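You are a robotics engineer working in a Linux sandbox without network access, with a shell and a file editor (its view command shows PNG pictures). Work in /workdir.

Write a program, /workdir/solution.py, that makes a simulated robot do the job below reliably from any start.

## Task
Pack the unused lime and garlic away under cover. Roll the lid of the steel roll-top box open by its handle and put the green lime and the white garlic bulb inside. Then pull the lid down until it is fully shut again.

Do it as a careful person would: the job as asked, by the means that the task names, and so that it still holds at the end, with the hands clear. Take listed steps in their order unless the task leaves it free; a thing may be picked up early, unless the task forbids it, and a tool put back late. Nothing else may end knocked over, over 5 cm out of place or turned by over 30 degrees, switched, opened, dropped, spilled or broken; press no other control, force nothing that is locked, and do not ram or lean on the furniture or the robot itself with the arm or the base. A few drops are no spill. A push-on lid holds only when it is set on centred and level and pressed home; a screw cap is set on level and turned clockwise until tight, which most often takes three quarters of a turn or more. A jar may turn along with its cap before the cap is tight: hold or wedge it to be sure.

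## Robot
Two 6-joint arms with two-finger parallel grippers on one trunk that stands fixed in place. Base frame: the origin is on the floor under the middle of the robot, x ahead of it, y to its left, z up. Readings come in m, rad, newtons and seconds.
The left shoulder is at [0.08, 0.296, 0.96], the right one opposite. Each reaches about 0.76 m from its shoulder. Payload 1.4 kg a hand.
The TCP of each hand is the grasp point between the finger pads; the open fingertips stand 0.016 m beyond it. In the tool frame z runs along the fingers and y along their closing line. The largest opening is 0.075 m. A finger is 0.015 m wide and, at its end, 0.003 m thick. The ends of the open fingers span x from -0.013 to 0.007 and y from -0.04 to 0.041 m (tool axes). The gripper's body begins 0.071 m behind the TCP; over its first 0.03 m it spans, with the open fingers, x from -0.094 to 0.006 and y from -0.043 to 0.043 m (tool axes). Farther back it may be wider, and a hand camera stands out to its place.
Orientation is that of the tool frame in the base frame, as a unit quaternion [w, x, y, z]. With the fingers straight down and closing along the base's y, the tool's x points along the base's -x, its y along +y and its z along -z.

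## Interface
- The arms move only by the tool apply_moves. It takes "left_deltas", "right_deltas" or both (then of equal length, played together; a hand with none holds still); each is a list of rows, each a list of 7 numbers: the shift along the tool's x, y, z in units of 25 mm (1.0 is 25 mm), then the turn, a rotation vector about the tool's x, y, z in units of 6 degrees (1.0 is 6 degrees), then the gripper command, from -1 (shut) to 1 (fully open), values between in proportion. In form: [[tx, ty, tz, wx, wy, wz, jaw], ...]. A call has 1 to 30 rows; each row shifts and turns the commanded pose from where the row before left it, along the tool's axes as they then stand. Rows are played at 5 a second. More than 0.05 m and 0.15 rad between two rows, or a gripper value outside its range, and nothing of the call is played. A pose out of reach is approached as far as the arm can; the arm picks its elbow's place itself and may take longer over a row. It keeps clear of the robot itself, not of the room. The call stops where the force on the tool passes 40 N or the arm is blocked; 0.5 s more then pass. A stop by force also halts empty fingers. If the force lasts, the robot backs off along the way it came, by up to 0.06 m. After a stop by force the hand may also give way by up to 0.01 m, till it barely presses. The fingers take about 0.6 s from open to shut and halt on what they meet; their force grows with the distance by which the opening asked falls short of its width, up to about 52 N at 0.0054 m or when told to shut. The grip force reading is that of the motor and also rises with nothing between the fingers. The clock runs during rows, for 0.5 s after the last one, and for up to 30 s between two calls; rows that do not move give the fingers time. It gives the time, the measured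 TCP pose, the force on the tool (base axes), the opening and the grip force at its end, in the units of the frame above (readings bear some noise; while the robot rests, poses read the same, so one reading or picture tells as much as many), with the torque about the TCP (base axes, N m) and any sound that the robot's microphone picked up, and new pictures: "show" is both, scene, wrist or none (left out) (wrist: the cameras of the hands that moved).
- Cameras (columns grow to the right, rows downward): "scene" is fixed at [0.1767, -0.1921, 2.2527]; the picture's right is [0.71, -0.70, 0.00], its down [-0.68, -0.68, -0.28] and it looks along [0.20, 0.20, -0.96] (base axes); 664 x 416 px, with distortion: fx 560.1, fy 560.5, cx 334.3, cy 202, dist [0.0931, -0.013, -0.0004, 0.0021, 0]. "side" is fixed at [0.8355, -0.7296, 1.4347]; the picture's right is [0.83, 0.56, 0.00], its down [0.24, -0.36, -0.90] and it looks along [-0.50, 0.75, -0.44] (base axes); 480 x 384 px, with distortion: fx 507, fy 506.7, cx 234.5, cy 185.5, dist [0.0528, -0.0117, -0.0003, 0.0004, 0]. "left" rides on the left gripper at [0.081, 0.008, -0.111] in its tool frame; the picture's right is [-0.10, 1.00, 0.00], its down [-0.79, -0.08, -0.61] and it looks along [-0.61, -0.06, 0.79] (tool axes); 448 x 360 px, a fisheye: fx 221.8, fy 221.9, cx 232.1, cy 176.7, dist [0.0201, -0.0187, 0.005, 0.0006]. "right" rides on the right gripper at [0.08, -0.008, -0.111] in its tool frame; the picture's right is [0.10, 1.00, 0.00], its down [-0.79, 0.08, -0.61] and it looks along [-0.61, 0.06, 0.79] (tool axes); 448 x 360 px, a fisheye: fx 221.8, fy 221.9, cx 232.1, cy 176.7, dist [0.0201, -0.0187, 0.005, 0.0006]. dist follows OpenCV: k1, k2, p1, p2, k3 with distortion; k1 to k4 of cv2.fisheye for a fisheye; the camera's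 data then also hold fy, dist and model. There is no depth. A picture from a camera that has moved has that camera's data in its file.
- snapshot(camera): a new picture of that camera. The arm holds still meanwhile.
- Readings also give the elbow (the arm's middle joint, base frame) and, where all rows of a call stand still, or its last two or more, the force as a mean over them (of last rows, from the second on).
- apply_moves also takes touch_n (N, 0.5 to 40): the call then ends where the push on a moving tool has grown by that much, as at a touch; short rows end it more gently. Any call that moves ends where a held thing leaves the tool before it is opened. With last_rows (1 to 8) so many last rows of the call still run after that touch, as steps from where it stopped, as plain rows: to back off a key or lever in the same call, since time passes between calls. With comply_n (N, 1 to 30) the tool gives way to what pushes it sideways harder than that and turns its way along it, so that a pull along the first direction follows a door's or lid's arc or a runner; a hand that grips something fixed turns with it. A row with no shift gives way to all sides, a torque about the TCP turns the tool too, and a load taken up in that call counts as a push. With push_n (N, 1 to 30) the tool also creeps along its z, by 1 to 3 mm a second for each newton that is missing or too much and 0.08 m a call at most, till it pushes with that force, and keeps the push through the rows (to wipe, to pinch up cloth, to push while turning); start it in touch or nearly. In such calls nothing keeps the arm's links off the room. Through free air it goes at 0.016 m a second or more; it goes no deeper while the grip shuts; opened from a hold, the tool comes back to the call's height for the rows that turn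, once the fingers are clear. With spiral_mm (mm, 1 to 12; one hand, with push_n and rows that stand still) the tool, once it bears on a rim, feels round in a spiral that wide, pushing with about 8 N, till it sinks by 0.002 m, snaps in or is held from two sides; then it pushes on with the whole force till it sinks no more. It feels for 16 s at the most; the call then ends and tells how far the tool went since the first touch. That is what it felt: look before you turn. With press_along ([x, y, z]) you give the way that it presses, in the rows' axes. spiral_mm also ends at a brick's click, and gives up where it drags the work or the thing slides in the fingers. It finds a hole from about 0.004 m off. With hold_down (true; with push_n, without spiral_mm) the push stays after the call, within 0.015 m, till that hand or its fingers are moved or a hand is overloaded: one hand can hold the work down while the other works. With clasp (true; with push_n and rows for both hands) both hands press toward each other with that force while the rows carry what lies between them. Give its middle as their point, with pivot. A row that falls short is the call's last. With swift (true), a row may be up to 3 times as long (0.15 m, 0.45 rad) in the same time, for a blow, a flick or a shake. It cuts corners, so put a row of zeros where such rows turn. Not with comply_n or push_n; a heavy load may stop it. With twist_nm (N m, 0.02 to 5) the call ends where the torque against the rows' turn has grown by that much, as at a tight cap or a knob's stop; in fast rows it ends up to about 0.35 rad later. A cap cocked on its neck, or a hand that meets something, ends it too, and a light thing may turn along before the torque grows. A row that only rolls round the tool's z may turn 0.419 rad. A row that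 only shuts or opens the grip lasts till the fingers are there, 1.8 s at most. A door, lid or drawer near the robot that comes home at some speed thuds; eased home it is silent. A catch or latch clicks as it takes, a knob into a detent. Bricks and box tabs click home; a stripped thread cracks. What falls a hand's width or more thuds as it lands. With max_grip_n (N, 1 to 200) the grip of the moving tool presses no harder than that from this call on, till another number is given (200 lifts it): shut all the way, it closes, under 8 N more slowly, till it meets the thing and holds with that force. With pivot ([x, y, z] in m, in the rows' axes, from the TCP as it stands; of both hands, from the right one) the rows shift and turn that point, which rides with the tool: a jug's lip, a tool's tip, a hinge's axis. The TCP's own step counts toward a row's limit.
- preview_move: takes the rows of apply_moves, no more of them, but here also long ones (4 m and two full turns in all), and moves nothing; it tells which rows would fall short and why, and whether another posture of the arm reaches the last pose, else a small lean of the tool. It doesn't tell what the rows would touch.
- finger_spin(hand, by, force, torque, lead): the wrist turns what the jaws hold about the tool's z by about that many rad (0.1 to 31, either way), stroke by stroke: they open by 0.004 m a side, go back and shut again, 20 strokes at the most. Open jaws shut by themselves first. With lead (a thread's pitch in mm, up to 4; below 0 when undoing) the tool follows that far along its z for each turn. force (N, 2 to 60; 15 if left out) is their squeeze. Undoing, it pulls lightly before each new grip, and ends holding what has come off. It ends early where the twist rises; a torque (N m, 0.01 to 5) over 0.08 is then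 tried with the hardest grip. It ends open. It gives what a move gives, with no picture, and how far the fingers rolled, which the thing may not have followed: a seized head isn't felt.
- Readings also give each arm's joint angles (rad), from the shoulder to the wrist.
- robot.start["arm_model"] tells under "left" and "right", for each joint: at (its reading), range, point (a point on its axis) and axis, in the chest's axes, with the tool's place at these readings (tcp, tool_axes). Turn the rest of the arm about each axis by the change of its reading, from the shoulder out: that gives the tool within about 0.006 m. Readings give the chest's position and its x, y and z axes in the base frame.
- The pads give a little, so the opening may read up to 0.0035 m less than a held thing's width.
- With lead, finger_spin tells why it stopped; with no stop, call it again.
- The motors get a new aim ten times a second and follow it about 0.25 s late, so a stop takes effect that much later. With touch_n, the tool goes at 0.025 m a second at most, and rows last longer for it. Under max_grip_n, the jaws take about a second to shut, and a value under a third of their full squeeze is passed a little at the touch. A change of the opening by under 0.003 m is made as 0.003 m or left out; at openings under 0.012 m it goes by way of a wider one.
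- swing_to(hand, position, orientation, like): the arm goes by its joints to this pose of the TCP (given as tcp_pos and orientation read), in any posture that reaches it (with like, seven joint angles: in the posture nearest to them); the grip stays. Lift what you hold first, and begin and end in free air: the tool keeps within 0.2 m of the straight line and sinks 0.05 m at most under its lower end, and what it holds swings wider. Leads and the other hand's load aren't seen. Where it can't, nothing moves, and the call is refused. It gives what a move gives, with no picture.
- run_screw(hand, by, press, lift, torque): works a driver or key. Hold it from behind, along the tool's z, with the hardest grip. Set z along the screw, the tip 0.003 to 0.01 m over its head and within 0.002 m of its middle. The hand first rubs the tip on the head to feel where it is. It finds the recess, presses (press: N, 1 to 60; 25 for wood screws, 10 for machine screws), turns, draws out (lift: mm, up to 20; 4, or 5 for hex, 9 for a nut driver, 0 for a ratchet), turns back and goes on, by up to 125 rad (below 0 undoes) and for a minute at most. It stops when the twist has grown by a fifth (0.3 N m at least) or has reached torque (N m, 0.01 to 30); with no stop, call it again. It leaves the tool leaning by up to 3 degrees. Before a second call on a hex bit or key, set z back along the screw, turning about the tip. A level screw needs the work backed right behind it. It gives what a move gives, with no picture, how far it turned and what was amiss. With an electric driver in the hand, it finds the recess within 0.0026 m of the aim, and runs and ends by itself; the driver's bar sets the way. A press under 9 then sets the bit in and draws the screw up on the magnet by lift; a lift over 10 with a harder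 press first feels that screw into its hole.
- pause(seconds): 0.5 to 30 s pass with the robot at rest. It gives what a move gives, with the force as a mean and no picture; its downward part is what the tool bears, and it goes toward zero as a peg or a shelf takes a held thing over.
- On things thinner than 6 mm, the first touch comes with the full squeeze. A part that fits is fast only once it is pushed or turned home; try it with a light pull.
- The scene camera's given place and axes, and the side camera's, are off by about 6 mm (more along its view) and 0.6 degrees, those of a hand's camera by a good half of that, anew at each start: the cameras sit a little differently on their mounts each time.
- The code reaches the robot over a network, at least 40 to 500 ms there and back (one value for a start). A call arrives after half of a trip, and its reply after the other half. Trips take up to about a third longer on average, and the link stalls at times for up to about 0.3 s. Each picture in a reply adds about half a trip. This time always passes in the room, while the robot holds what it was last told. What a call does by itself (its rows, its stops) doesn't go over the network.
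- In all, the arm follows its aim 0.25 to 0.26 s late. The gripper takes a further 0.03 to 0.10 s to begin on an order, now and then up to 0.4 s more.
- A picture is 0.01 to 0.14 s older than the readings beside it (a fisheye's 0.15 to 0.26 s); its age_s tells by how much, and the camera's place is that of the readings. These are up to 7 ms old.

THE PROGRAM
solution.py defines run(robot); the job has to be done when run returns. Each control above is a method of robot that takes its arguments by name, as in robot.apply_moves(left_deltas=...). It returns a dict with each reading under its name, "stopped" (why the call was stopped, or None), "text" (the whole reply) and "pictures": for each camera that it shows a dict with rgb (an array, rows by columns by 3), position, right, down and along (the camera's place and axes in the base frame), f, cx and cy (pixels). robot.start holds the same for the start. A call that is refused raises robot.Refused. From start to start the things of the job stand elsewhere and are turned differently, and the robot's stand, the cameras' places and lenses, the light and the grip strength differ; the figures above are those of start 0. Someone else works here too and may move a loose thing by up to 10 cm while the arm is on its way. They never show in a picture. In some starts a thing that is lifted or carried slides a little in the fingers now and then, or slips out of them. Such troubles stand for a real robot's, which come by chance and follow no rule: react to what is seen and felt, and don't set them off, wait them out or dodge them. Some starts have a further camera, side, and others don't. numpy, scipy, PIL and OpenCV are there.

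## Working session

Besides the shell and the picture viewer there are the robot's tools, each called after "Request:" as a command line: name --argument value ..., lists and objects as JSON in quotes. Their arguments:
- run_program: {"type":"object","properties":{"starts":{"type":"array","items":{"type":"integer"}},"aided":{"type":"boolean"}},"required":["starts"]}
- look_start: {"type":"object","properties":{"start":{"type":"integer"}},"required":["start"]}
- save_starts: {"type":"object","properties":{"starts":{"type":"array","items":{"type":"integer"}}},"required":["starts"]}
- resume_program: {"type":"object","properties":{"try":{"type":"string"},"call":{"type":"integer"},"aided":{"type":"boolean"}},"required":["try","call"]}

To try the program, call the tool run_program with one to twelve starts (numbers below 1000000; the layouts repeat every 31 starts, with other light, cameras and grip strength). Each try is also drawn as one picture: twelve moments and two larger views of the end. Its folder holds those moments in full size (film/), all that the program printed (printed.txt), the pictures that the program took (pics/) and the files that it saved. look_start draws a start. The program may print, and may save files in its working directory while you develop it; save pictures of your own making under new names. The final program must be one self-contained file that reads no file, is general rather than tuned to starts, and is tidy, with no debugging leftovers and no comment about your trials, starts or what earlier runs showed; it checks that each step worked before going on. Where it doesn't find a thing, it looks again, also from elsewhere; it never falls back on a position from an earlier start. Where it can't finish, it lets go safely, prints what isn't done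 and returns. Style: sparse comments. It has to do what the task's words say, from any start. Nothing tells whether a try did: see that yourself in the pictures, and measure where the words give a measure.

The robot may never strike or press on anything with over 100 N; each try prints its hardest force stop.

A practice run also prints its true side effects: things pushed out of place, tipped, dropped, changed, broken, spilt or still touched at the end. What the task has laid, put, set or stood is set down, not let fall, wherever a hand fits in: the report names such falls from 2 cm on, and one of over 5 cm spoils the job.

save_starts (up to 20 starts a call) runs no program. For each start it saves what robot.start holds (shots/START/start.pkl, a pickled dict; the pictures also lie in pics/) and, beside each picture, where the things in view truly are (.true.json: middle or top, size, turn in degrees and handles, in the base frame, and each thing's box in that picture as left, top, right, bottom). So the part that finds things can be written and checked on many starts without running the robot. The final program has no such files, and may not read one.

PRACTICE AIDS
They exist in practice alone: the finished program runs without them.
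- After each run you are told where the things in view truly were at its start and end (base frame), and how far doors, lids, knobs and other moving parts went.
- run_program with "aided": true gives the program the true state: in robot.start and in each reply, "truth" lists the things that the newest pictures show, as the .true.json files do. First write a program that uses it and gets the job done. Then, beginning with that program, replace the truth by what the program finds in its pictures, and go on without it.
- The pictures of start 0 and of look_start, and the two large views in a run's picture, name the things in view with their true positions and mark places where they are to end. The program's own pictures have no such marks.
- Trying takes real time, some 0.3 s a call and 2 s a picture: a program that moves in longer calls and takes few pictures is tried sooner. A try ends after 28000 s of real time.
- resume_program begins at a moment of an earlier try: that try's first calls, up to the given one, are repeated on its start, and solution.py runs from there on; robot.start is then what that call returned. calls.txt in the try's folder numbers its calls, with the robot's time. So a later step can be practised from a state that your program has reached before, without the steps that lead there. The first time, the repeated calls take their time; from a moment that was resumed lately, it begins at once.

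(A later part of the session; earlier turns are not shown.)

```bash
cd /workdir && cat dev/debug.py dev/build.sh dev/load.py dev/t8.py dev/t9.py dev/t10.py dev/t11.py dev/mont.py; ls runs
```

```text
# ---- development add-on ----
import time as _time, traceback as _tb
np.set_printoptions(precision=4, suppress=True, linewidth=200)
TRUTH={}
class Proxy:
    def __init__(s,robot):
        s.r=robot; s.start=robot.start; s.Refused=robot.Refused; s.n=0; s.t=0; s.note(robot.start)
    def note(s,r):
        for t in r.get('truth') or []: TRUTH[t['name']]=t
        s.t=r.get('time',s.t)
    def __getattr__(s,name):
        def call(**kw):
            r=getattr(s.r,name)(**kw); s.n+=1; s.note(r)
            extra=[l for l in r['text'].split('\n') if l and not l.startswith(('left','right','chest','time')) and name!='snapshot']
            if extra: print('      ## call',s.n,extra)
            return r
        return call
def mm(v): return (np.asarray(v)*1000).round().astype(int).tolist()
def lidtruth():
    t=TRUTH.get('steel roll-top box lid')
    return '' if not t else 'TRUE lid %.1f piv %s yaw %.1f'%(t['now'],t['pivot'][:2],-np.degrees(np.arcsin(t['axis'][0])))
def thingtruth(th):
    t=TRUTH.get('lime' if th.name=='lime' else 'garlic bulb')
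    return '' if not t else 'TRUE %s yaw %s tilt %s'%(t['centre'],t['yaw'],t['tilt'])
def wrap(cls,name,after,before=None):
    f=cls.__dict__[name]
    def g(self,*a,**k):
        if before: print('[%d %.0fs]'%(PX.n,PX.t),name,before(self,*a))
        o=f(self,*a,**k)
        if after: print('[%d %.0fs]  '%(PX.n,PX.t),name,after(self,o,*a))
        return o
    setattr(cls,name,g)
def hp(R): return 'h%.0f p%.0f'%(np.degrees(np.arctan2(R[1,2],R[0,2])),np.degrees(np.arcsin(-R[2,2])))
_m=Counter.matches
def _matches(s,v,r):
    o=_m(s,v,r); s.last=getattr(s,'last',[])[-2:]+[len(o[0])]; return o
Counter.matches=_matches
wrap(Arm,'locate',lambda s,o,c,*a:'%s %s n %s err %s rot %s'%(s.side,o[1],c.last,mm(s.error[0]),np.degrees(rotvec(s.error[1])).round(1)))
wrap(Arm,'settle',lambda s,o,p,*a:'%s %s off %s rot %s lag %s'%(o,mm(p[0]),mm(s.pose[0]-p[0]),np.degrees(rotvec(s.pose[1]@p[1].T)).round(1),mm(s.lag[0])))
wrap(Arm,'grip',lambda s,o,f:'w %.4f force %s at %s'%(s.width,s.reply[s.side+'_grasp_force'],mm(s.pose[0])))
wrap(Thing,'find',lambda s,o,v,b,r=None:'%s %s reach %s -> %s yaw %.0f score %.2f %s'%(s.name,'wrist' if v.fisheye else 'scene',r,mm(o[0]),o[1]/DEG,o[2],thingtruth(s)))
_fb=find_box
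def find_box(v,near=None):
    o=_fb(v,near); print('[%d]   find_box %s yaw %.1f dz %.0f score %.2f'%(PX.n,(o[0][:2]*1000).round(1),o[0][2]/DEG,o[0][3]*1000,o[1]),lidtruth()); return o
_ls=lid_support
def lid_support(v,b,a):
    o=_ls(v,b,a); print('[%d]   lid_support %s expected %.1f (%.2f) best %.1f (%.2f)'%(PX.n,'wrist' if v.fisheye else 'scene',a[0]/DEG,o[0],a[o.argmax()]/DEG,o.max()),lidtruth()); return o
wrap(Job,'roll',lambda s,o,t,f:'to %.1f f %.1f -> %.1f w %.4f F %s'%(t/DEG,f,s.box.lid/DEG,s.lid_arm.width,s.lid_arm.reply[s.lid_arm.side+'_contact_force']))
wrap(Job,'survey',lambda s,o:'bowls %s'%[mm(b.xy) for b in s.bowls])
wrap(Job,'take_handle',lambda s,o:'%s lid %.1f err %s'%(s.lid_arm.side,s.box.lid/DEG,mm(s.lid_arm.error[0])))
wrap(Job,'pick',lambda s,o,*a:o,lambda s,arm,t,R:'%s %s %s'%(arm.side,t.name,hp(R)))
wrap(Job,'carry',lambda s,o,arm,t:'w %.4f at %s %s'%(arm.width,mm(s.box.local(arm.pose[0])),hp(arm.pose[1])))
wrap(Job,'set_down',lambda s,o,arm,t:'w %.4f at %s'%(arm.width,mm(s.box.local(arm.pose[0]))))
wrap(Job,'search',None,lambda s,t:t.name)
_run=run
def run(robot):
    global PX
    PX=Proxy(robot)
    try: _run(PX)
    except Exception: print(_tb.format_exc())
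    print('END calls',PX.n,'time',PX.t)
import pickle as _pk
DUMP=[]
def keepview(v):
    return dict(rgb=v.rgb.astype(np.uint8),origin=v.origin.copy(),axes=v.axes,focal=v.focal,centre=v.centre,dist=v.dist,fisheye=v.fisheye,free=v.free>0.5)
_spot=Job.spot
def spot(s,t,v,reach=None):
    prev=None if t.pos is None else t.pos.copy()
    o=_spot(s,t,v,reach)
    T=TRUTH.get('lime' if t.name=='lime' else 'garlic bulb'); L=TRUTH.get('steel roll-top box lid')
    true=None
    if T and L:
        if not hasattr(s,'off'): s.off=s.box.origin[:2]-L['pivot'][:2]
        true=t.centres((np.array(T['centre'][:2])+s.off)[None],s.box)[0]
    DUMP.append(dict(kind='spot',name=t.name,view=keepview(v),box=(s.box.pose,s.box.lid),prev=prev,reach=reach,true=true,T=T,n=PX.n,found=t.pos if o else None))
    if CHEAT and true is not None:
        if reach is None or norm(true-prev)<reach+0.01: t.pos=true; t.yaw=T['yaw']*DEG; return True
        t.pos=prev; return False
    return o
Job.spot=spot
_wl=Job.watch_lid
def watch_lid(s,v):
    DUMP.append(dict(kind='lid',view=keepview(v),box=(s.box.pose,s.box.lid),T=TRUTH.get('steel roll-top box lid'),n=PX.n)); return _wl(s,v)
Job.watch_lid=watch_lid
_run2=run
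def run(robot):
    _run2(robot); _pk.dump(DUMP,open('dump.pkl','wb'))
CHEAT=True
import builtins as _b
_LOG=[]
def print(*a,**k):
    line=' '.join(map(str,a)); _LOG.append(line)
    if not line.startswith(('[','      ##')): _b.print(line)
_run3=run
def run(robot):
    _run3(robot); open('log.txt','w').write('\n'.join(_LOG)+'\n')
cd /workdir; cat src/[a-e]_*.py > solution.py; [ "$1" = final ] || cat dev/debug.py >> solution.py; python -m py_compile solution.py && wc -l solution.py
import glob,pickle,json,time,sys
for f in sorted(glob.glob('/workdir/src/[a-e]_*.py')): exec(open(f).read())
np.set_printoptions(precision=4, suppress=True, linewidth=200)
def loadpic(f):
    p=json.load(open(f[:-4]+'.json'))
    p['rgb']=cv2.imread(f)[...,::-1].copy(); return p
def tr(s):
    T={}
    for f in glob.glob(f'/workdir/shots/{s}/pics/*.true.json'):
        for t in json.load(open(f))['things']: T[t['name']]=t
    return T
def shot(s): return pickle.load(open(f'/workdir/shots/{s}/start.pkl','rb'))
def mkview(d):
    v=View.__new__(View); v.__dict__.update(d); v.rgb=v.rgb.astype(np.float32); v.free=v.free.astype(np.float32); v.grey=np.log(v.rgb.mean(2)+12); return v
def dumps(pattern,kind):
    for f in sorted(glob.glob(f'/workdir/runs/{pattern}/dump.pkl')):
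        for d in pickle.load(open(f,'rb')):
            if d['kind']==kind:
                d['run']=f.split('/')[-2]; d['view']=mkview(d['view']); d['box']=Box(*d['box']); yield d
def mkthing(n): return Thing("lime",(0.0285,0.024,0.023),green) if n=='lime' else Thing("garlic",(0.028,0.028,0.019),white)
exec(open('dev/load.py').read())
class Fake: pass
def heading(R): return np.degrees(np.arctan2(R[1,2],R[0,2])),np.degrees(np.arcsin(-R[2,2]))
for s in map(int,sys.argv[1:]):
    r=Fake(); r.start=shot(s); J=Job(r); T=tr(s); lid=T['steel roll-top box lid']
    J.box=Box([*lid['pivot'][:2],-np.arcsin(lid['axis'][0])]); J.bowls=[Bowl(np.array(T['prep bowl']['centre'][:2]))]
    for t,n in zip(J.things,('lime','garlic bulb')):
        t.pos=t.centres(np.array([T[n]['centre'][:2]]),J.box)[0]; t.yaw=T[n]['yaw']*DEG
    arm=J.choose_lid_arm()
    arc=[J.handle_grasp(arm,a*DEG) for a in (0,30,63,75)]
    print(s,arm.side,'pitches',[round(heading(R)[1]) for p,R in arc],'slack',arm.chain.slack(arm.angles(stacked(arc))).round(2),'gap',(J.clearance(arm,stacked(arc),0.036,J.box)*1000).round())
    J.box.lid=63*DEG
    for k in range(2):
        t0=time.time()
        c,t,arm,axes=min(map(J.plan,[t for t in J.things if not J.is_packed(t)]),key=lambda o:o[0])
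        g=t.grasp(axes); pc,place=J.plan_place(arm,t); cc,way=J.plan_carry(arm,t,g,place)
        path=stacked(through(*way))
        print('   %-6s %-5s'%(t.name,arm.side),'grasp h %.0f p %.0f gap %.0f off %.0f'%(*heading(axes),1000*J.clearance(arm,g,0.075,t),(heading(axes)[0]-t.yaw/DEG+90)%180-90),'| place',J.box.local(place[0])[:2],'h %.0f p %.0f gap %.0f'%(*heading(place[1]),1000*J.clearance(arm,place,0.075,t)),'| way',len(way),'cost %.0f gap %.0f'%(cc*1000,1000*J.clearance(arm,path,0.05,t).min()),'%.1fs'%(time.time()-t0))
        t.pos=place[0]
exec(open('dev/load.py').read())
name=sys.argv[2]; last=None
for d in dumps(sys.argv[1],'spot'):
    if d['name']!=name or d['true'] is None: continue
    if d['run']!=last: print('\n%-3s'%d['run'][9:],end=''); last=d['run']
    v=d['view']; t=mkthing(name); t.pos=d['true']; t.yaw=d['T']['yaw']*DEG
    p,yaw,sc=t.find(v,d['box'],0.03)
    big=[t.pos+0.04*AROUND]
    p2,_,sc2=t.find(v.without(big),d['box'],0.12 if v.fisheye else None)
    print('| %s %.2f %3.0f %3.0f f%.2f'%('w' if v.fisheye else 's',sc,*((p-t.pos)[:2]*1000),sc2),end=' ')
    if sc2>0.45: print(np.round(d['box'].local(p2)[:2],2),end='')
print()
exec(open('dev/load.py').read())
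class Fake: pass
for s in range(40):
    r=Fake(); r.start=S=shot(s); J=Job(r); T=tr(s); v=View(S['pictures']['scene']).without([x for a in J.arms for x in a.solids()])
    pose,sc=find_box(v); v.origin[2]-=pose[3]; box=Box(pose); off=pose[:2]-T['steel roll-top box lid']['pivot'][:2]
    print('%2d box %.2f'%(s,sc),end=' ')
    for t,n in zip(J.things,('lime','garlic bulb')):
        p,yaw,sc=t.find(v,box); e=p[:2]-off-T[n]['centre'][:2]; t.pos=p
        print('%s %.2f %4.0f %4.0f f%.2f'%(t.name,sc,*(e*1000),t.find(v.without([p+0.04*AROUND]),box)[2]),end=' ')
    print([np.round((b.xy-off-T['prep bowl']['centre'][:2])*1000).tolist() for b in Bowl.find_all(v.without(box.solids()))])
exec(open('dev/load.py').read())
A=np.arange(-4,79)*DEG
for d in dumps(sys.argv[1],'lid'):
    v=d['view']; box=d['box']; edges=box.world(np.array([Box.handle_edges(a) for a in A])); out=[]
    for sg in ((2.5,4,6) if v.fisheye else (0.8,1.2,1.6)):
        s=v.edge_support(v.edge_field(sg),edges); posts=np.r_[:5,-5:0]; s=0.5*s.mean(1)+0.5*s[:,posts].mean(1)
        b=s.argmax(); rest=np.where(np.abs(A-A[b])>6*DEG,s,-1)
        out.append('%3.0f (%.2f) 2nd %3.0f (%.2f)'%(A[b]/DEG,s[b],A[rest.argmax()]/DEG,rest.max()))
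    print(d['run'][9:],'w' if v.fisheye else 's',d['T'] and d['T']['now'],'|',' | '.join(out))
import sys,cv2,numpy as np,glob,os
out,cols,scale=sys.argv[1],int(sys.argv[2]),float(sys.argv[3])
fs=[f for a in sys.argv[4:] for f in sorted(glob.glob(a))]
ims=[cv2.imread(f) for f in fs]
ims=[cv2.putText(cv2.resize(i,None,fx=scale,fy=scale,interpolation=cv2.INTER_CUBIC if scale>1 else cv2.INTER_AREA),f.split('/')[1][-9:]+' '+os.path.basename(f)[:-4],(4,14),0,0.45,(0,255,255),1) for i,f in zip(ims,fs)]
H=max(i.shape[0] for i in ims);W=max(i.shape[1] for i in ims)
R=(len(ims)+cols-1)//cols
M=np.zeros((R*H,cols*W,3),np.uint8)
for k,i in enumerate(ims): M[k//cols*H:k//cols*H+i.shape[0],k%cols*W:k%cols*W+i.shape[1]]=i
cv2.imwrite(out,M)
003_start0
004_start0
005_start0
005_start2
006_start2
007_start6
008_start2
009_start0
009_start1
009_start18
009_start22
009_start26
009_start27
009_start29
009_start5
```

```bash
cd /workdir && ls runs/009_start5 runs/009_start5/film | head -60; cat runs/009_start5/calls.txt | head -20; ls runs/009_start5/*.txt; cat shots/5/pics/*scene.true.json | head -c 3000
```

```text
runs/009_start5:
calls.txt
dump.pkl
film
film.png
pics
printed.txt
solution.py

runs/009_start5/film:
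00_0s.png
01_19s.png
02_38s.png
03_54s.png
04_62s.png
05_69s.png
06_94s.png
07_120s.png
08_147s.png
09_182s.png
10_222s.png
11_246s.png
1 2.2 s apply_moves
2 6.3 s apply_moves
3 8.5 s apply_moves
4 11.4 s apply_moves
5 11.6 s snapshot
6 19.2 s apply_moves
7 19.4 s snapshot
8 19.9 s snapshot
9 22.6 s apply_moves
10 23.8 s apply_moves
11 24.0 s snapshot
12 25.6 s apply_moves
13 26.9 s apply_moves
14 28.6 s apply_moves
15 32.0 s apply_moves
16 34.5 s apply_moves
17 36.4 s apply_moves
18 38.2 s apply_moves
19 40.1 s apply_moves
20 42.0 s apply_moves
runs/009_start5/calls.txt
runs/009_start5/printed.txt
{"time_s": 0.0, "things": [{"name": "steel roll-top box lid", "centre": [0.565, -0.17, 1.026], "handles": [[0.474, -0.17, 0.963]], "moves": "turns", "axis": [0.0, 1.0, 0.0], "pivot": [0.675, -0.17, 0.92], "now": -0.0, "shut_open": [0.0, 78.0], "box": [112, 87, 298, 317]}, {"name": "lime", "centre": [0.451, 0.022, 0.933], "size": [0.059, 0.048, 0.046], "yaw": -122.0, "tilt": 0, "foot_top_z": [0.91, 0.956], "box": [314, 260, 342, 294]}, {"name": "garlic bulb", "centre": [0.38, -0.217, 0.936], "size": [0.056, 0.056, 0.052], "yaw": -47.0, "tilt": 3, "foot_top_z": [0.908, 0.964], "box": [304, 129, 335, 159]}, {"name": "prep bowl", "centre": [0.475, -0.47, 0.944], "size": [0.15, 0.148, 0.068], "yaw": 90.0, "tilt": 0, "foot_top_z": [0.91, 0.978], "box": [181, -11, 261, 70]}, {"name": "teaspoon", "centre": [0.595, -0.45, 0.917], "size": [0.14, 0.029, 0.014], "yaw": 94.0, "tilt": 0, "foot_top_z": [0.91, 0.924], "handles": [[0.596, -0.469, 0.917]], "box": [158, 42, 177, 81]}, {"name": "kitchen roll", "centre": [0.65, 0.27, 1.025], "size": [0.112, 0.112, 0.23], "yaw": 90.0, "tilt": 0, "foot_top_z": [0.91, 1.14]}, {"name": "left pantry cupboard door", "centre": [0.395, 0.173, 0.51], "handles":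 [[0.362, 0.038, 0.747]], "moves": "turns", "axis": [0.0, 0.0, -1.0], "pivot": [0.386, 0.345, 0.509], "now": 0.0, "shut_open": [0.0, 108.0]}, {"name": "top utensil unit drawer", "centre": [0.591, -0.648, 0.779], "handles": [[0.362, -0.648, 0.797]], "moves": "slides", "axis": [-1.0, 0.0, 0.0], "now": 0.0, "shut_open": [0.0, 0.47]}, {"name": "steel roll-top box", "centre": [0.631, -0.17, 1.002], "size": [0.38, 0.262, 0.185], "yaw": -90.0, "tilt": 0, "foot_top_z": [0.91, 1.095], "box": [56, 79, 302, 347]}, {"name": "chopping board leaf", "centre": [0.468, -0.769, 0.919], "handles": [[0.388, -0.77, 0.921]], "moves": "turns", "axis": [0.0, 1.0, 0.0], "pivot": [0.556, -0.77, 0.929], "now": -0.0, "shut_open": [180.0, 0.0]}, {"name": "right pantry cupboard door", "centre": [0.395, -0.171, 0.51], "handles": [[0.362, -0.036, 0.747]], "moves": "turns", "axis": [0.0, 0.0, 1.0], "pivot": [0.386, -0.342, 0.509], "now": 0.0, "shut_open": [0.0, 108.0]}]}
```

View /workdir/start0/pics/000_side.png

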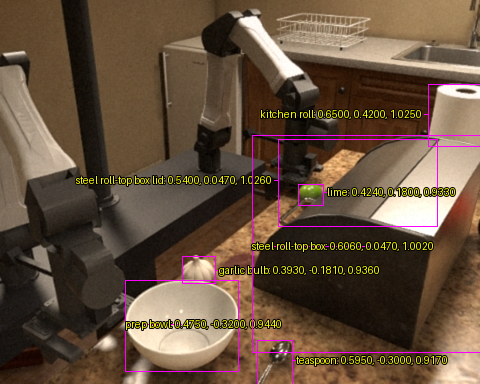

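View /workdir/start0/pics/000_scene.png

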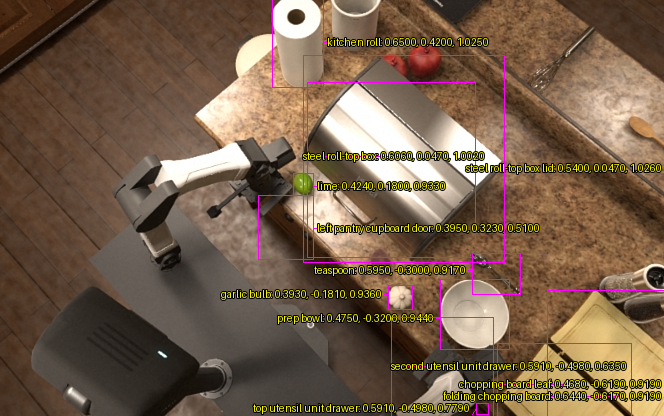

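```bash
cd /workdir && for s in 5 22; do echo == $s; grep -n "roll\|thud\|lid_support\|take_handle" runs/009_start$s/printed.txt | cut -c1-170; done
```

```text
== 5
12:[15 32s]   take_handle right lid -0.0 err [-3, 1, -2]
13:[16 34s]   roll to 6.0 f 2.0 -> 2.7 w 0.0075 F [-1.9, -0.3, -7.3]
14:[17 36s]   roll to 8.7 f 3.2 -> 5.9 w 0.0075 F [-2.8, -0.8, -6.5]
15:[18 38s]   roll to 11.9 f 4.1 -> 10.7 w 0.0075 F [-3.2, -1.3, -6.6]
16:[19 40s]   roll to 16.7 f 4.2 -> 14.8 w 0.0075 F [-4.9, -1.1, -6.5]
17:[20 42s]   roll to 20.8 f 4.6 -> 20.9 w 0.0077 F [-4.5, -1.7, -5.4]
18:[21 44s]   roll to 26.9 f 4.0 -> 26.8 w 0.0077 F [-4.8, -2.0, -5.7]
19:[22 45s]   roll to 32.8 f 3.6 -> 32.7 w 0.0078 F [-6.1, -2.3, -5.8]
20:[23 47s]   roll to 38.7 f 3.2 -> 38.1 w 0.0077 F [-5.9, -3.2, -6.4]
21:[24 49s]   roll to 44.1 f 2.9 -> 43.5 w 0.0075 F [-6.9, -2.5, -5.8]
22:[25 50s]   roll to 49.5 f 2.7 -> 48.3 w 0.0075 F [-7.5, -1.8, -6.1]
23:[26 52s]   roll to 54.3 f 2.8 -> 53.3 w 0.0077 F [-7.7, -2.4, -5.5]
25:[28 54s]   roll to 55.8 f 2.9 -> 54.1 w 0.0077 F [-1.9, 0.0, -1.4]
27:[30 56s]   roll to 57.2 f 3.2 -> 56.0 w 0.0077 F [-1.4, 1.4, -1.2]
29:[32 58s]   roll to 59.0 f 3.3 -> 58.2 w 0.0077 F [-1.4, 0.1, 0.0]
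31:[34 60s]   roll to 61.3 f 3.2 -> 60.3 w 0.0075 F [-3.8, -0.9, -2.6]
33:[36 62s]   roll to 63.2 f 3.2 -> 62.9 w 0.0075 F [-0.7, 1.0, 0.6]
35:[38 64s]   roll to 65.9 f 2.8 -> 63.1 w 0.0075 F [-2.9, 1.1, 1.5]
37:[40 66s]   roll to 66.0 f 3.7 -> 63.7 w 0.0075 F [-2.1, 1.3, 2.8]
39:[42 68s]   roll to 66.0 f 4.4 -> 63.7 w 0.0075 F [-5.5, -0.8, -0.5]
43:[50]   lid_support scene expected 62.9 (0.04) best 64.0 (0.32) TRUE lid 63.0 piv [0.68, -0.172] yaw -1.1
87:[109 200s]   take_handle right lid 63.1 err [-3, 1, -2]
88:[110 202s]   roll to 57.1 f 2.0 -> 59.6 w 0.0075 F [1.7, -0.1, 0.7]
89:[111 204s]   roll to 53.6 f 2.8 -> 55.2 w 0.0075 F [6.4, 1.3, 4.2]
90:[112 205s]   roll to 49.2 f 3.0 -> 49.3 w 0.0071 F [7.1, 2.5, 4.1]
91:[113 207s]   roll to 43.3 f 2.6 -> 43.5 w 0.0071 F [6.6, 2.0, 3.7]
92:[114 209s]   roll to 37.5 f 2.2 -> 39.0 w 0.0073 F [5.8, 1.7, 2.8]
93:[115 211s]   roll to 33.0 f 2.4 -> 33.1 w 0.0073 F [6.5, 2.0, 4.5]
94:[116 213s]   roll to 27.1 f 2.0 -> 25.9 w 0.0071 F [4.0, 1.5, 2.1]
95:[117 214s]   roll to 19.9 f 0.9 -> 18.5 w 0.0071 F [4.5, 3.1, 1.3]
96:[118 216s]   roll to 12.5 f 0.0 -> 12.5 w 0.0070 F [-0.4, -2.2, 0.5]
97:[119 218s]   roll to 8.3 f 0.0 -> 9.1 w 0.0070 F [5.0, 1.1, 0.1]
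98:[120 220s]   roll to 6.0 f 0.0 -> 6.7 w 0.0068 F [4.4, 1.7, 0.1]
99:[121 221s]   roll to 4.2 f 0.0 -> 5.1 w 0.0068 F [4.8, 1.6, 0.8]
100:[122 222s]   roll to 2.6 f 0.0 -> 3.6 w 0.0068 F [3.9, 1.6, 1.3]
101:[123 224s]   roll to 1.1 f 0.0 -> 2.4 w 0.0068 F [3.1, 1.6, 0.6]
102:[124 225s]   roll to -0.1 f 0.2 -> 1.6 w 0.0068 F [2.8, 0.8, 0.5]
103:[125 226s]   roll to -0.9 f 0.5 -> 1.0 w 0.0068 F [2.2, 1.0, 0.2]
104:[126 227s]   roll to -1.5 f 0.9 -> 0.0 w 0.0070 F [2.2, -0.3, 2.4]
105:[127 229s]   roll to -2.5 f 1.2 -> -0.5 w 0.0070 F [3.5, 0.4, 0.8]
106:[128 230s]   roll to -3.0 f 1.7 -> -1.2 w 0.0070 F [2.2, -1.4, 1.4]
107:[129 231s]   roll to -3.7 f 2.1 -> -1.3 w 0.0070 F [2.8, -0.4, 4.0]
108:[130 232s]   roll to -3.8 f 2.8 -> -1.3 w 0.0070 F [1.6, -1.0, 4.1]
111:[135]   lid_support wrist expected -1.3 (0.24) best 0.0 (0.26) TRUE lid -0.0 piv [0.68, -0.172] yaw -1.1
113:[137]   lid_support scene expected -1.3 (0.41) best -1.3 (0.41) TRUE lid -0.0 piv [0.68, -0.172] yaw -1.1
== 22
12:[13 30s]   take_handle right lid -0.0 err [-15, -2, 2]
13:[14 32s]   roll to 6.0 f 2.0 -> 2.7 w 0.0067 F [-1.7, -1.7, -6.2]
14:[15 34s]   roll to 8.7 f 3.2 -> 5.1 w 0.0064 F [-2.8, -0.8, -6.5]
15:[16 36s]   roll to 11.1 f 4.4 -> 8.8 w 0.0064 F [-3.5, -2.8, -6.1]
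16:[17 37s]   roll to 14.8 f 5.1 -> 13.8 w 0.0067 F [-3.5, -0.9, -5.7]
17:[18 39s]   roll to 19.8 f 5.1 -> 20.9 w 0.0067 F [-4.4, -3.0, -5.6]
18:[19 41s]   roll to 26.9 f 4.1 -> 26.7 w 0.0067 F [-4.5, -1.3, -6.3]
19:[20 43s]   roll to 32.7 f 3.6 -> 32.8 w 0.0067 F [-3.7, -3.8, -5.7]
20:[21 45s]   roll to 38.8 f 3.1 -> 38.6 w 0.0067 F [-5.0, -3.5, -5.6]
21:[22 47s]   roll to 44.6 f 2.7 -> 43.4 w 0.0067 F [-5.6, -4.2, -6.1]
22:[23 49s]   roll to 49.4 f 2.8 -> 48.5 w 0.0064 F [-6.6, -4.0, -5.3]
23:[24 50s]   roll to 54.5 f 2.8 -> 52.9 w 0.0067 F [-6.5, -2.3, -4.5]
25:[26 53s]   roll to 55.4 f 3.0 -> 54.4 w 0.0067 F [-3.4, -1.2, -2.1]
27:[28 55s]   roll to 57.5 f 3.1 -> 56.9 w 0.0067 F [-5.1, -3.5, -4.3]
29:[30 57s]   roll to 60.0 f 2.9 -> 59.3 w 0.0067 F [-4.4, -2.2, -2.0]
31:[32 59s]   roll to 62.3 f 2.7 -> 62.7 w 0.0064 F [-4.1, -1.9, -2.2]
33:[34 61s]   roll to 65.6 f 2.0 -> 63.4 w 0.0064 F [-4.5, -1.3, 0.1]
35:[36 63s]   roll to 66.3 f 2.6 -> 63.5 w 0.0064 F [-10.9, -4.8, -4.2]
37:[38 65s]   roll to 66.4 f 3.5 -> 64.2 w 0.0064 F [-8.7, -3.1, -2.7]
41:[46]   lid_support scene expected 63.1 (0.31) best 62.0 (0.36) TRUE lid 62.9 piv [0.629, -0.056] yaw -0.6
86:[103 208s]   take_handle right lid 63.3 err [-15, -2, 2]
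87:[104 210s]   roll to 57.3 f 2.0 -> 59.8 w 0.0067 F [6.1, 3.6, 3.1]
88:[105 212s]   roll to 53.8 f 2.7 -> 55.4 w 0.0067 F [4.9, 2.3, 2.6]
89:[106 214s]   roll to 49.4 f 3.0 -> 49.6 w 0.0064 F [3.8, 1.8, 2.8]
90:[107 216s]   roll to 43.6 f 2.6 -> 43.4 w 0.0064 F [6.5, 5.8, 5.8]
91:[108 217s]   roll to 37.4 f 2.0 -> 38.4 w 0.0061 F [5.7, 4.2, 4.0]
92:[109 219s]   roll to 32.4 f 2.0 -> 33.0 w 0.0064 F [4.3, 3.4, 3.2]
93:[110 221s]   roll to 27.0 f 1.8 -> 26.2 w 0.0064 F [3.1, 3.8, 2.9]
94:[111 223s]   roll to 20.2 f 0.9 -> 19.5 w 0.0061 F [2.9, 3.5, 1.3]
95:[112 226s]   roll to 13.5 f 0.1 -> 12.5 w 0.0061 F [3.6, 3.4, -0.1]
96:[113 228s]   roll to 8.4 f 0.0 -> 8.1 w 0.0058 F [3.5, 4.0, 1.4]
97:[114 229s]   roll to 5.4 f 0.0 -> 5.3 w 0.0058 F [4.3, 3.2, -0.1]
98:[115 231s]   roll to 2.8 f 0.0 -> 3.3 w 0.0058 F [3.1, 2.9, 0.1]
99:[116 232s]   roll to 0.8 f 0.0 -> 1.6 w 0.0058 F [1.4, 1.6, -0.1]
100:[117 234s]   roll to -0.9 f 0.0 -> 0.6 w 0.0058 F [2.1, 1.8, 1.0]
101:[118 235s]   roll to -1.9 f 0.3 -> -0.3 w 0.0058 F [1.9, 1.8, 0.7]
102:[119 236s]   roll to -2.8 f 0.5 -> -1.0 w 0.0058 F [1.8, 1.0, 1.0]
103:[120 238s]   roll to -3.5 f 0.9 -> -1.2 w 0.0058 F [1.3, 1.3, 3.8]
104:[121 239s]   roll to -3.7 f 1.6 -> -1.2 w 0.0058 F [1.2, 1.7, 3.8]
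105:[122 240s]   roll to -3.7 f 2.3 -> -1.3 w 0.0058 F [0.7, 0.6, 4.9]
108:[127]   lid_support wrist expected -1.3 (0.20) best -1.3 (0.20) TRUE lid -0.0 piv [0.629, -0.056] yaw -0.6
110:[130]   lid_support scene expected -1.3 (0.31) best 1.0 (0.32) TRUE lid -0.0 piv [0.629, -0.056] yaw -0.6
```

```bash
cd /workdir && grep -n -B3 -A2 "##" runs/009_start*/printed.txt | cut -c1-190 | head -70
```

```text
runs/009_start1/printed.txt-95-[118 221s]   roll to 5.2 f 0.0 -> 4.9 w 0.0067 F [4.4, 4.0, 2.0]
runs/009_start1/printed.txt-96-[119 223s]   roll to 2.4 f 0.0 -> 2.6 w 0.0067 F [3.9, 3.5, 1.7]
runs/009_start1/printed.txt-97-[120 224s]   roll to 0.1 f 0.0 -> 0.4 w 0.0067 F [2.7, 2.6, 2.3]
runs/009_start1/printed.txt:98:      ## call 121 ['heard: thud']
runs/009_start1/printed.txt-99-[121 226s]   roll to -2.1 f 0.0 -> -1.1 w 0.0067 F [2.4, 2.9, 2.8]
runs/009_start1/printed.txt-100-[122 227s]   roll to -3.6 f 0.0 -> -1.1 w 0.0067 F [3.0, 3.0, 2.8]
--
runs/009_start18/printed.txt-96-[125 239s]   roll to 7.4 f 0.0 -> 6.5 w 0.0066 F [3.0, 4.4, 0.8]
runs/009_start18/printed.txt-97-[126 241s]   roll to 4.0 f 0.0 -> 3.2 w 0.0064 F [3.3, 2.9, 0.7]
runs/009_start18/printed.txt-98-[127 242s]   roll to 0.7 f 0.0 -> 0.3 w 0.0066 F [3.0, 3.5, 0.6]
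runs/009_start18/printed.txt:99:      ## call 128 ['heard: thud']
runs/009_start18/printed.txt-100-[128 244s]   roll to -2.2 f 0.0 -> -1.3 w 0.0064 F [3.5, 2.3, 2.5]
runs/009_start18/printed.txt-101-[129 245s]   roll to -3.8 f 0.0 -> -1.3 w 0.0064 F [2.5, 4.2, 3.9]
--
runs/009_start26/printed.txt-94-[122 219s]   roll to 2.5 f 0.0 -> 2.4 w 0.0067 F [4.6, 4.4, -0.2]
runs/009_start26/printed.txt-95-[123 220s]   roll to -0.1 f 0.0 -> 0.8 w 0.0067 F [4.3, 3.8, -0.5]
runs/009_start26/printed.txt-96-[124 222s]   roll to -1.7 f 0.0 -> -0.2 w 0.0067 F [3.9, 3.2, 0.9]
runs/009_start26/printed.txt:97:      ## call 125 ['heard: thud']
runs/009_start26/printed.txt-98-[125 223s]   roll to -2.7 f 0.3 -> -1.3 w 0.0067 F [1.2, 1.4, -0.3]
runs/009_start26/printed.txt-99-[126 224s]   roll to -3.8 f 0.4 -> -1.4 w 0.0067 F [2.8, 3.7, 3.2]
```

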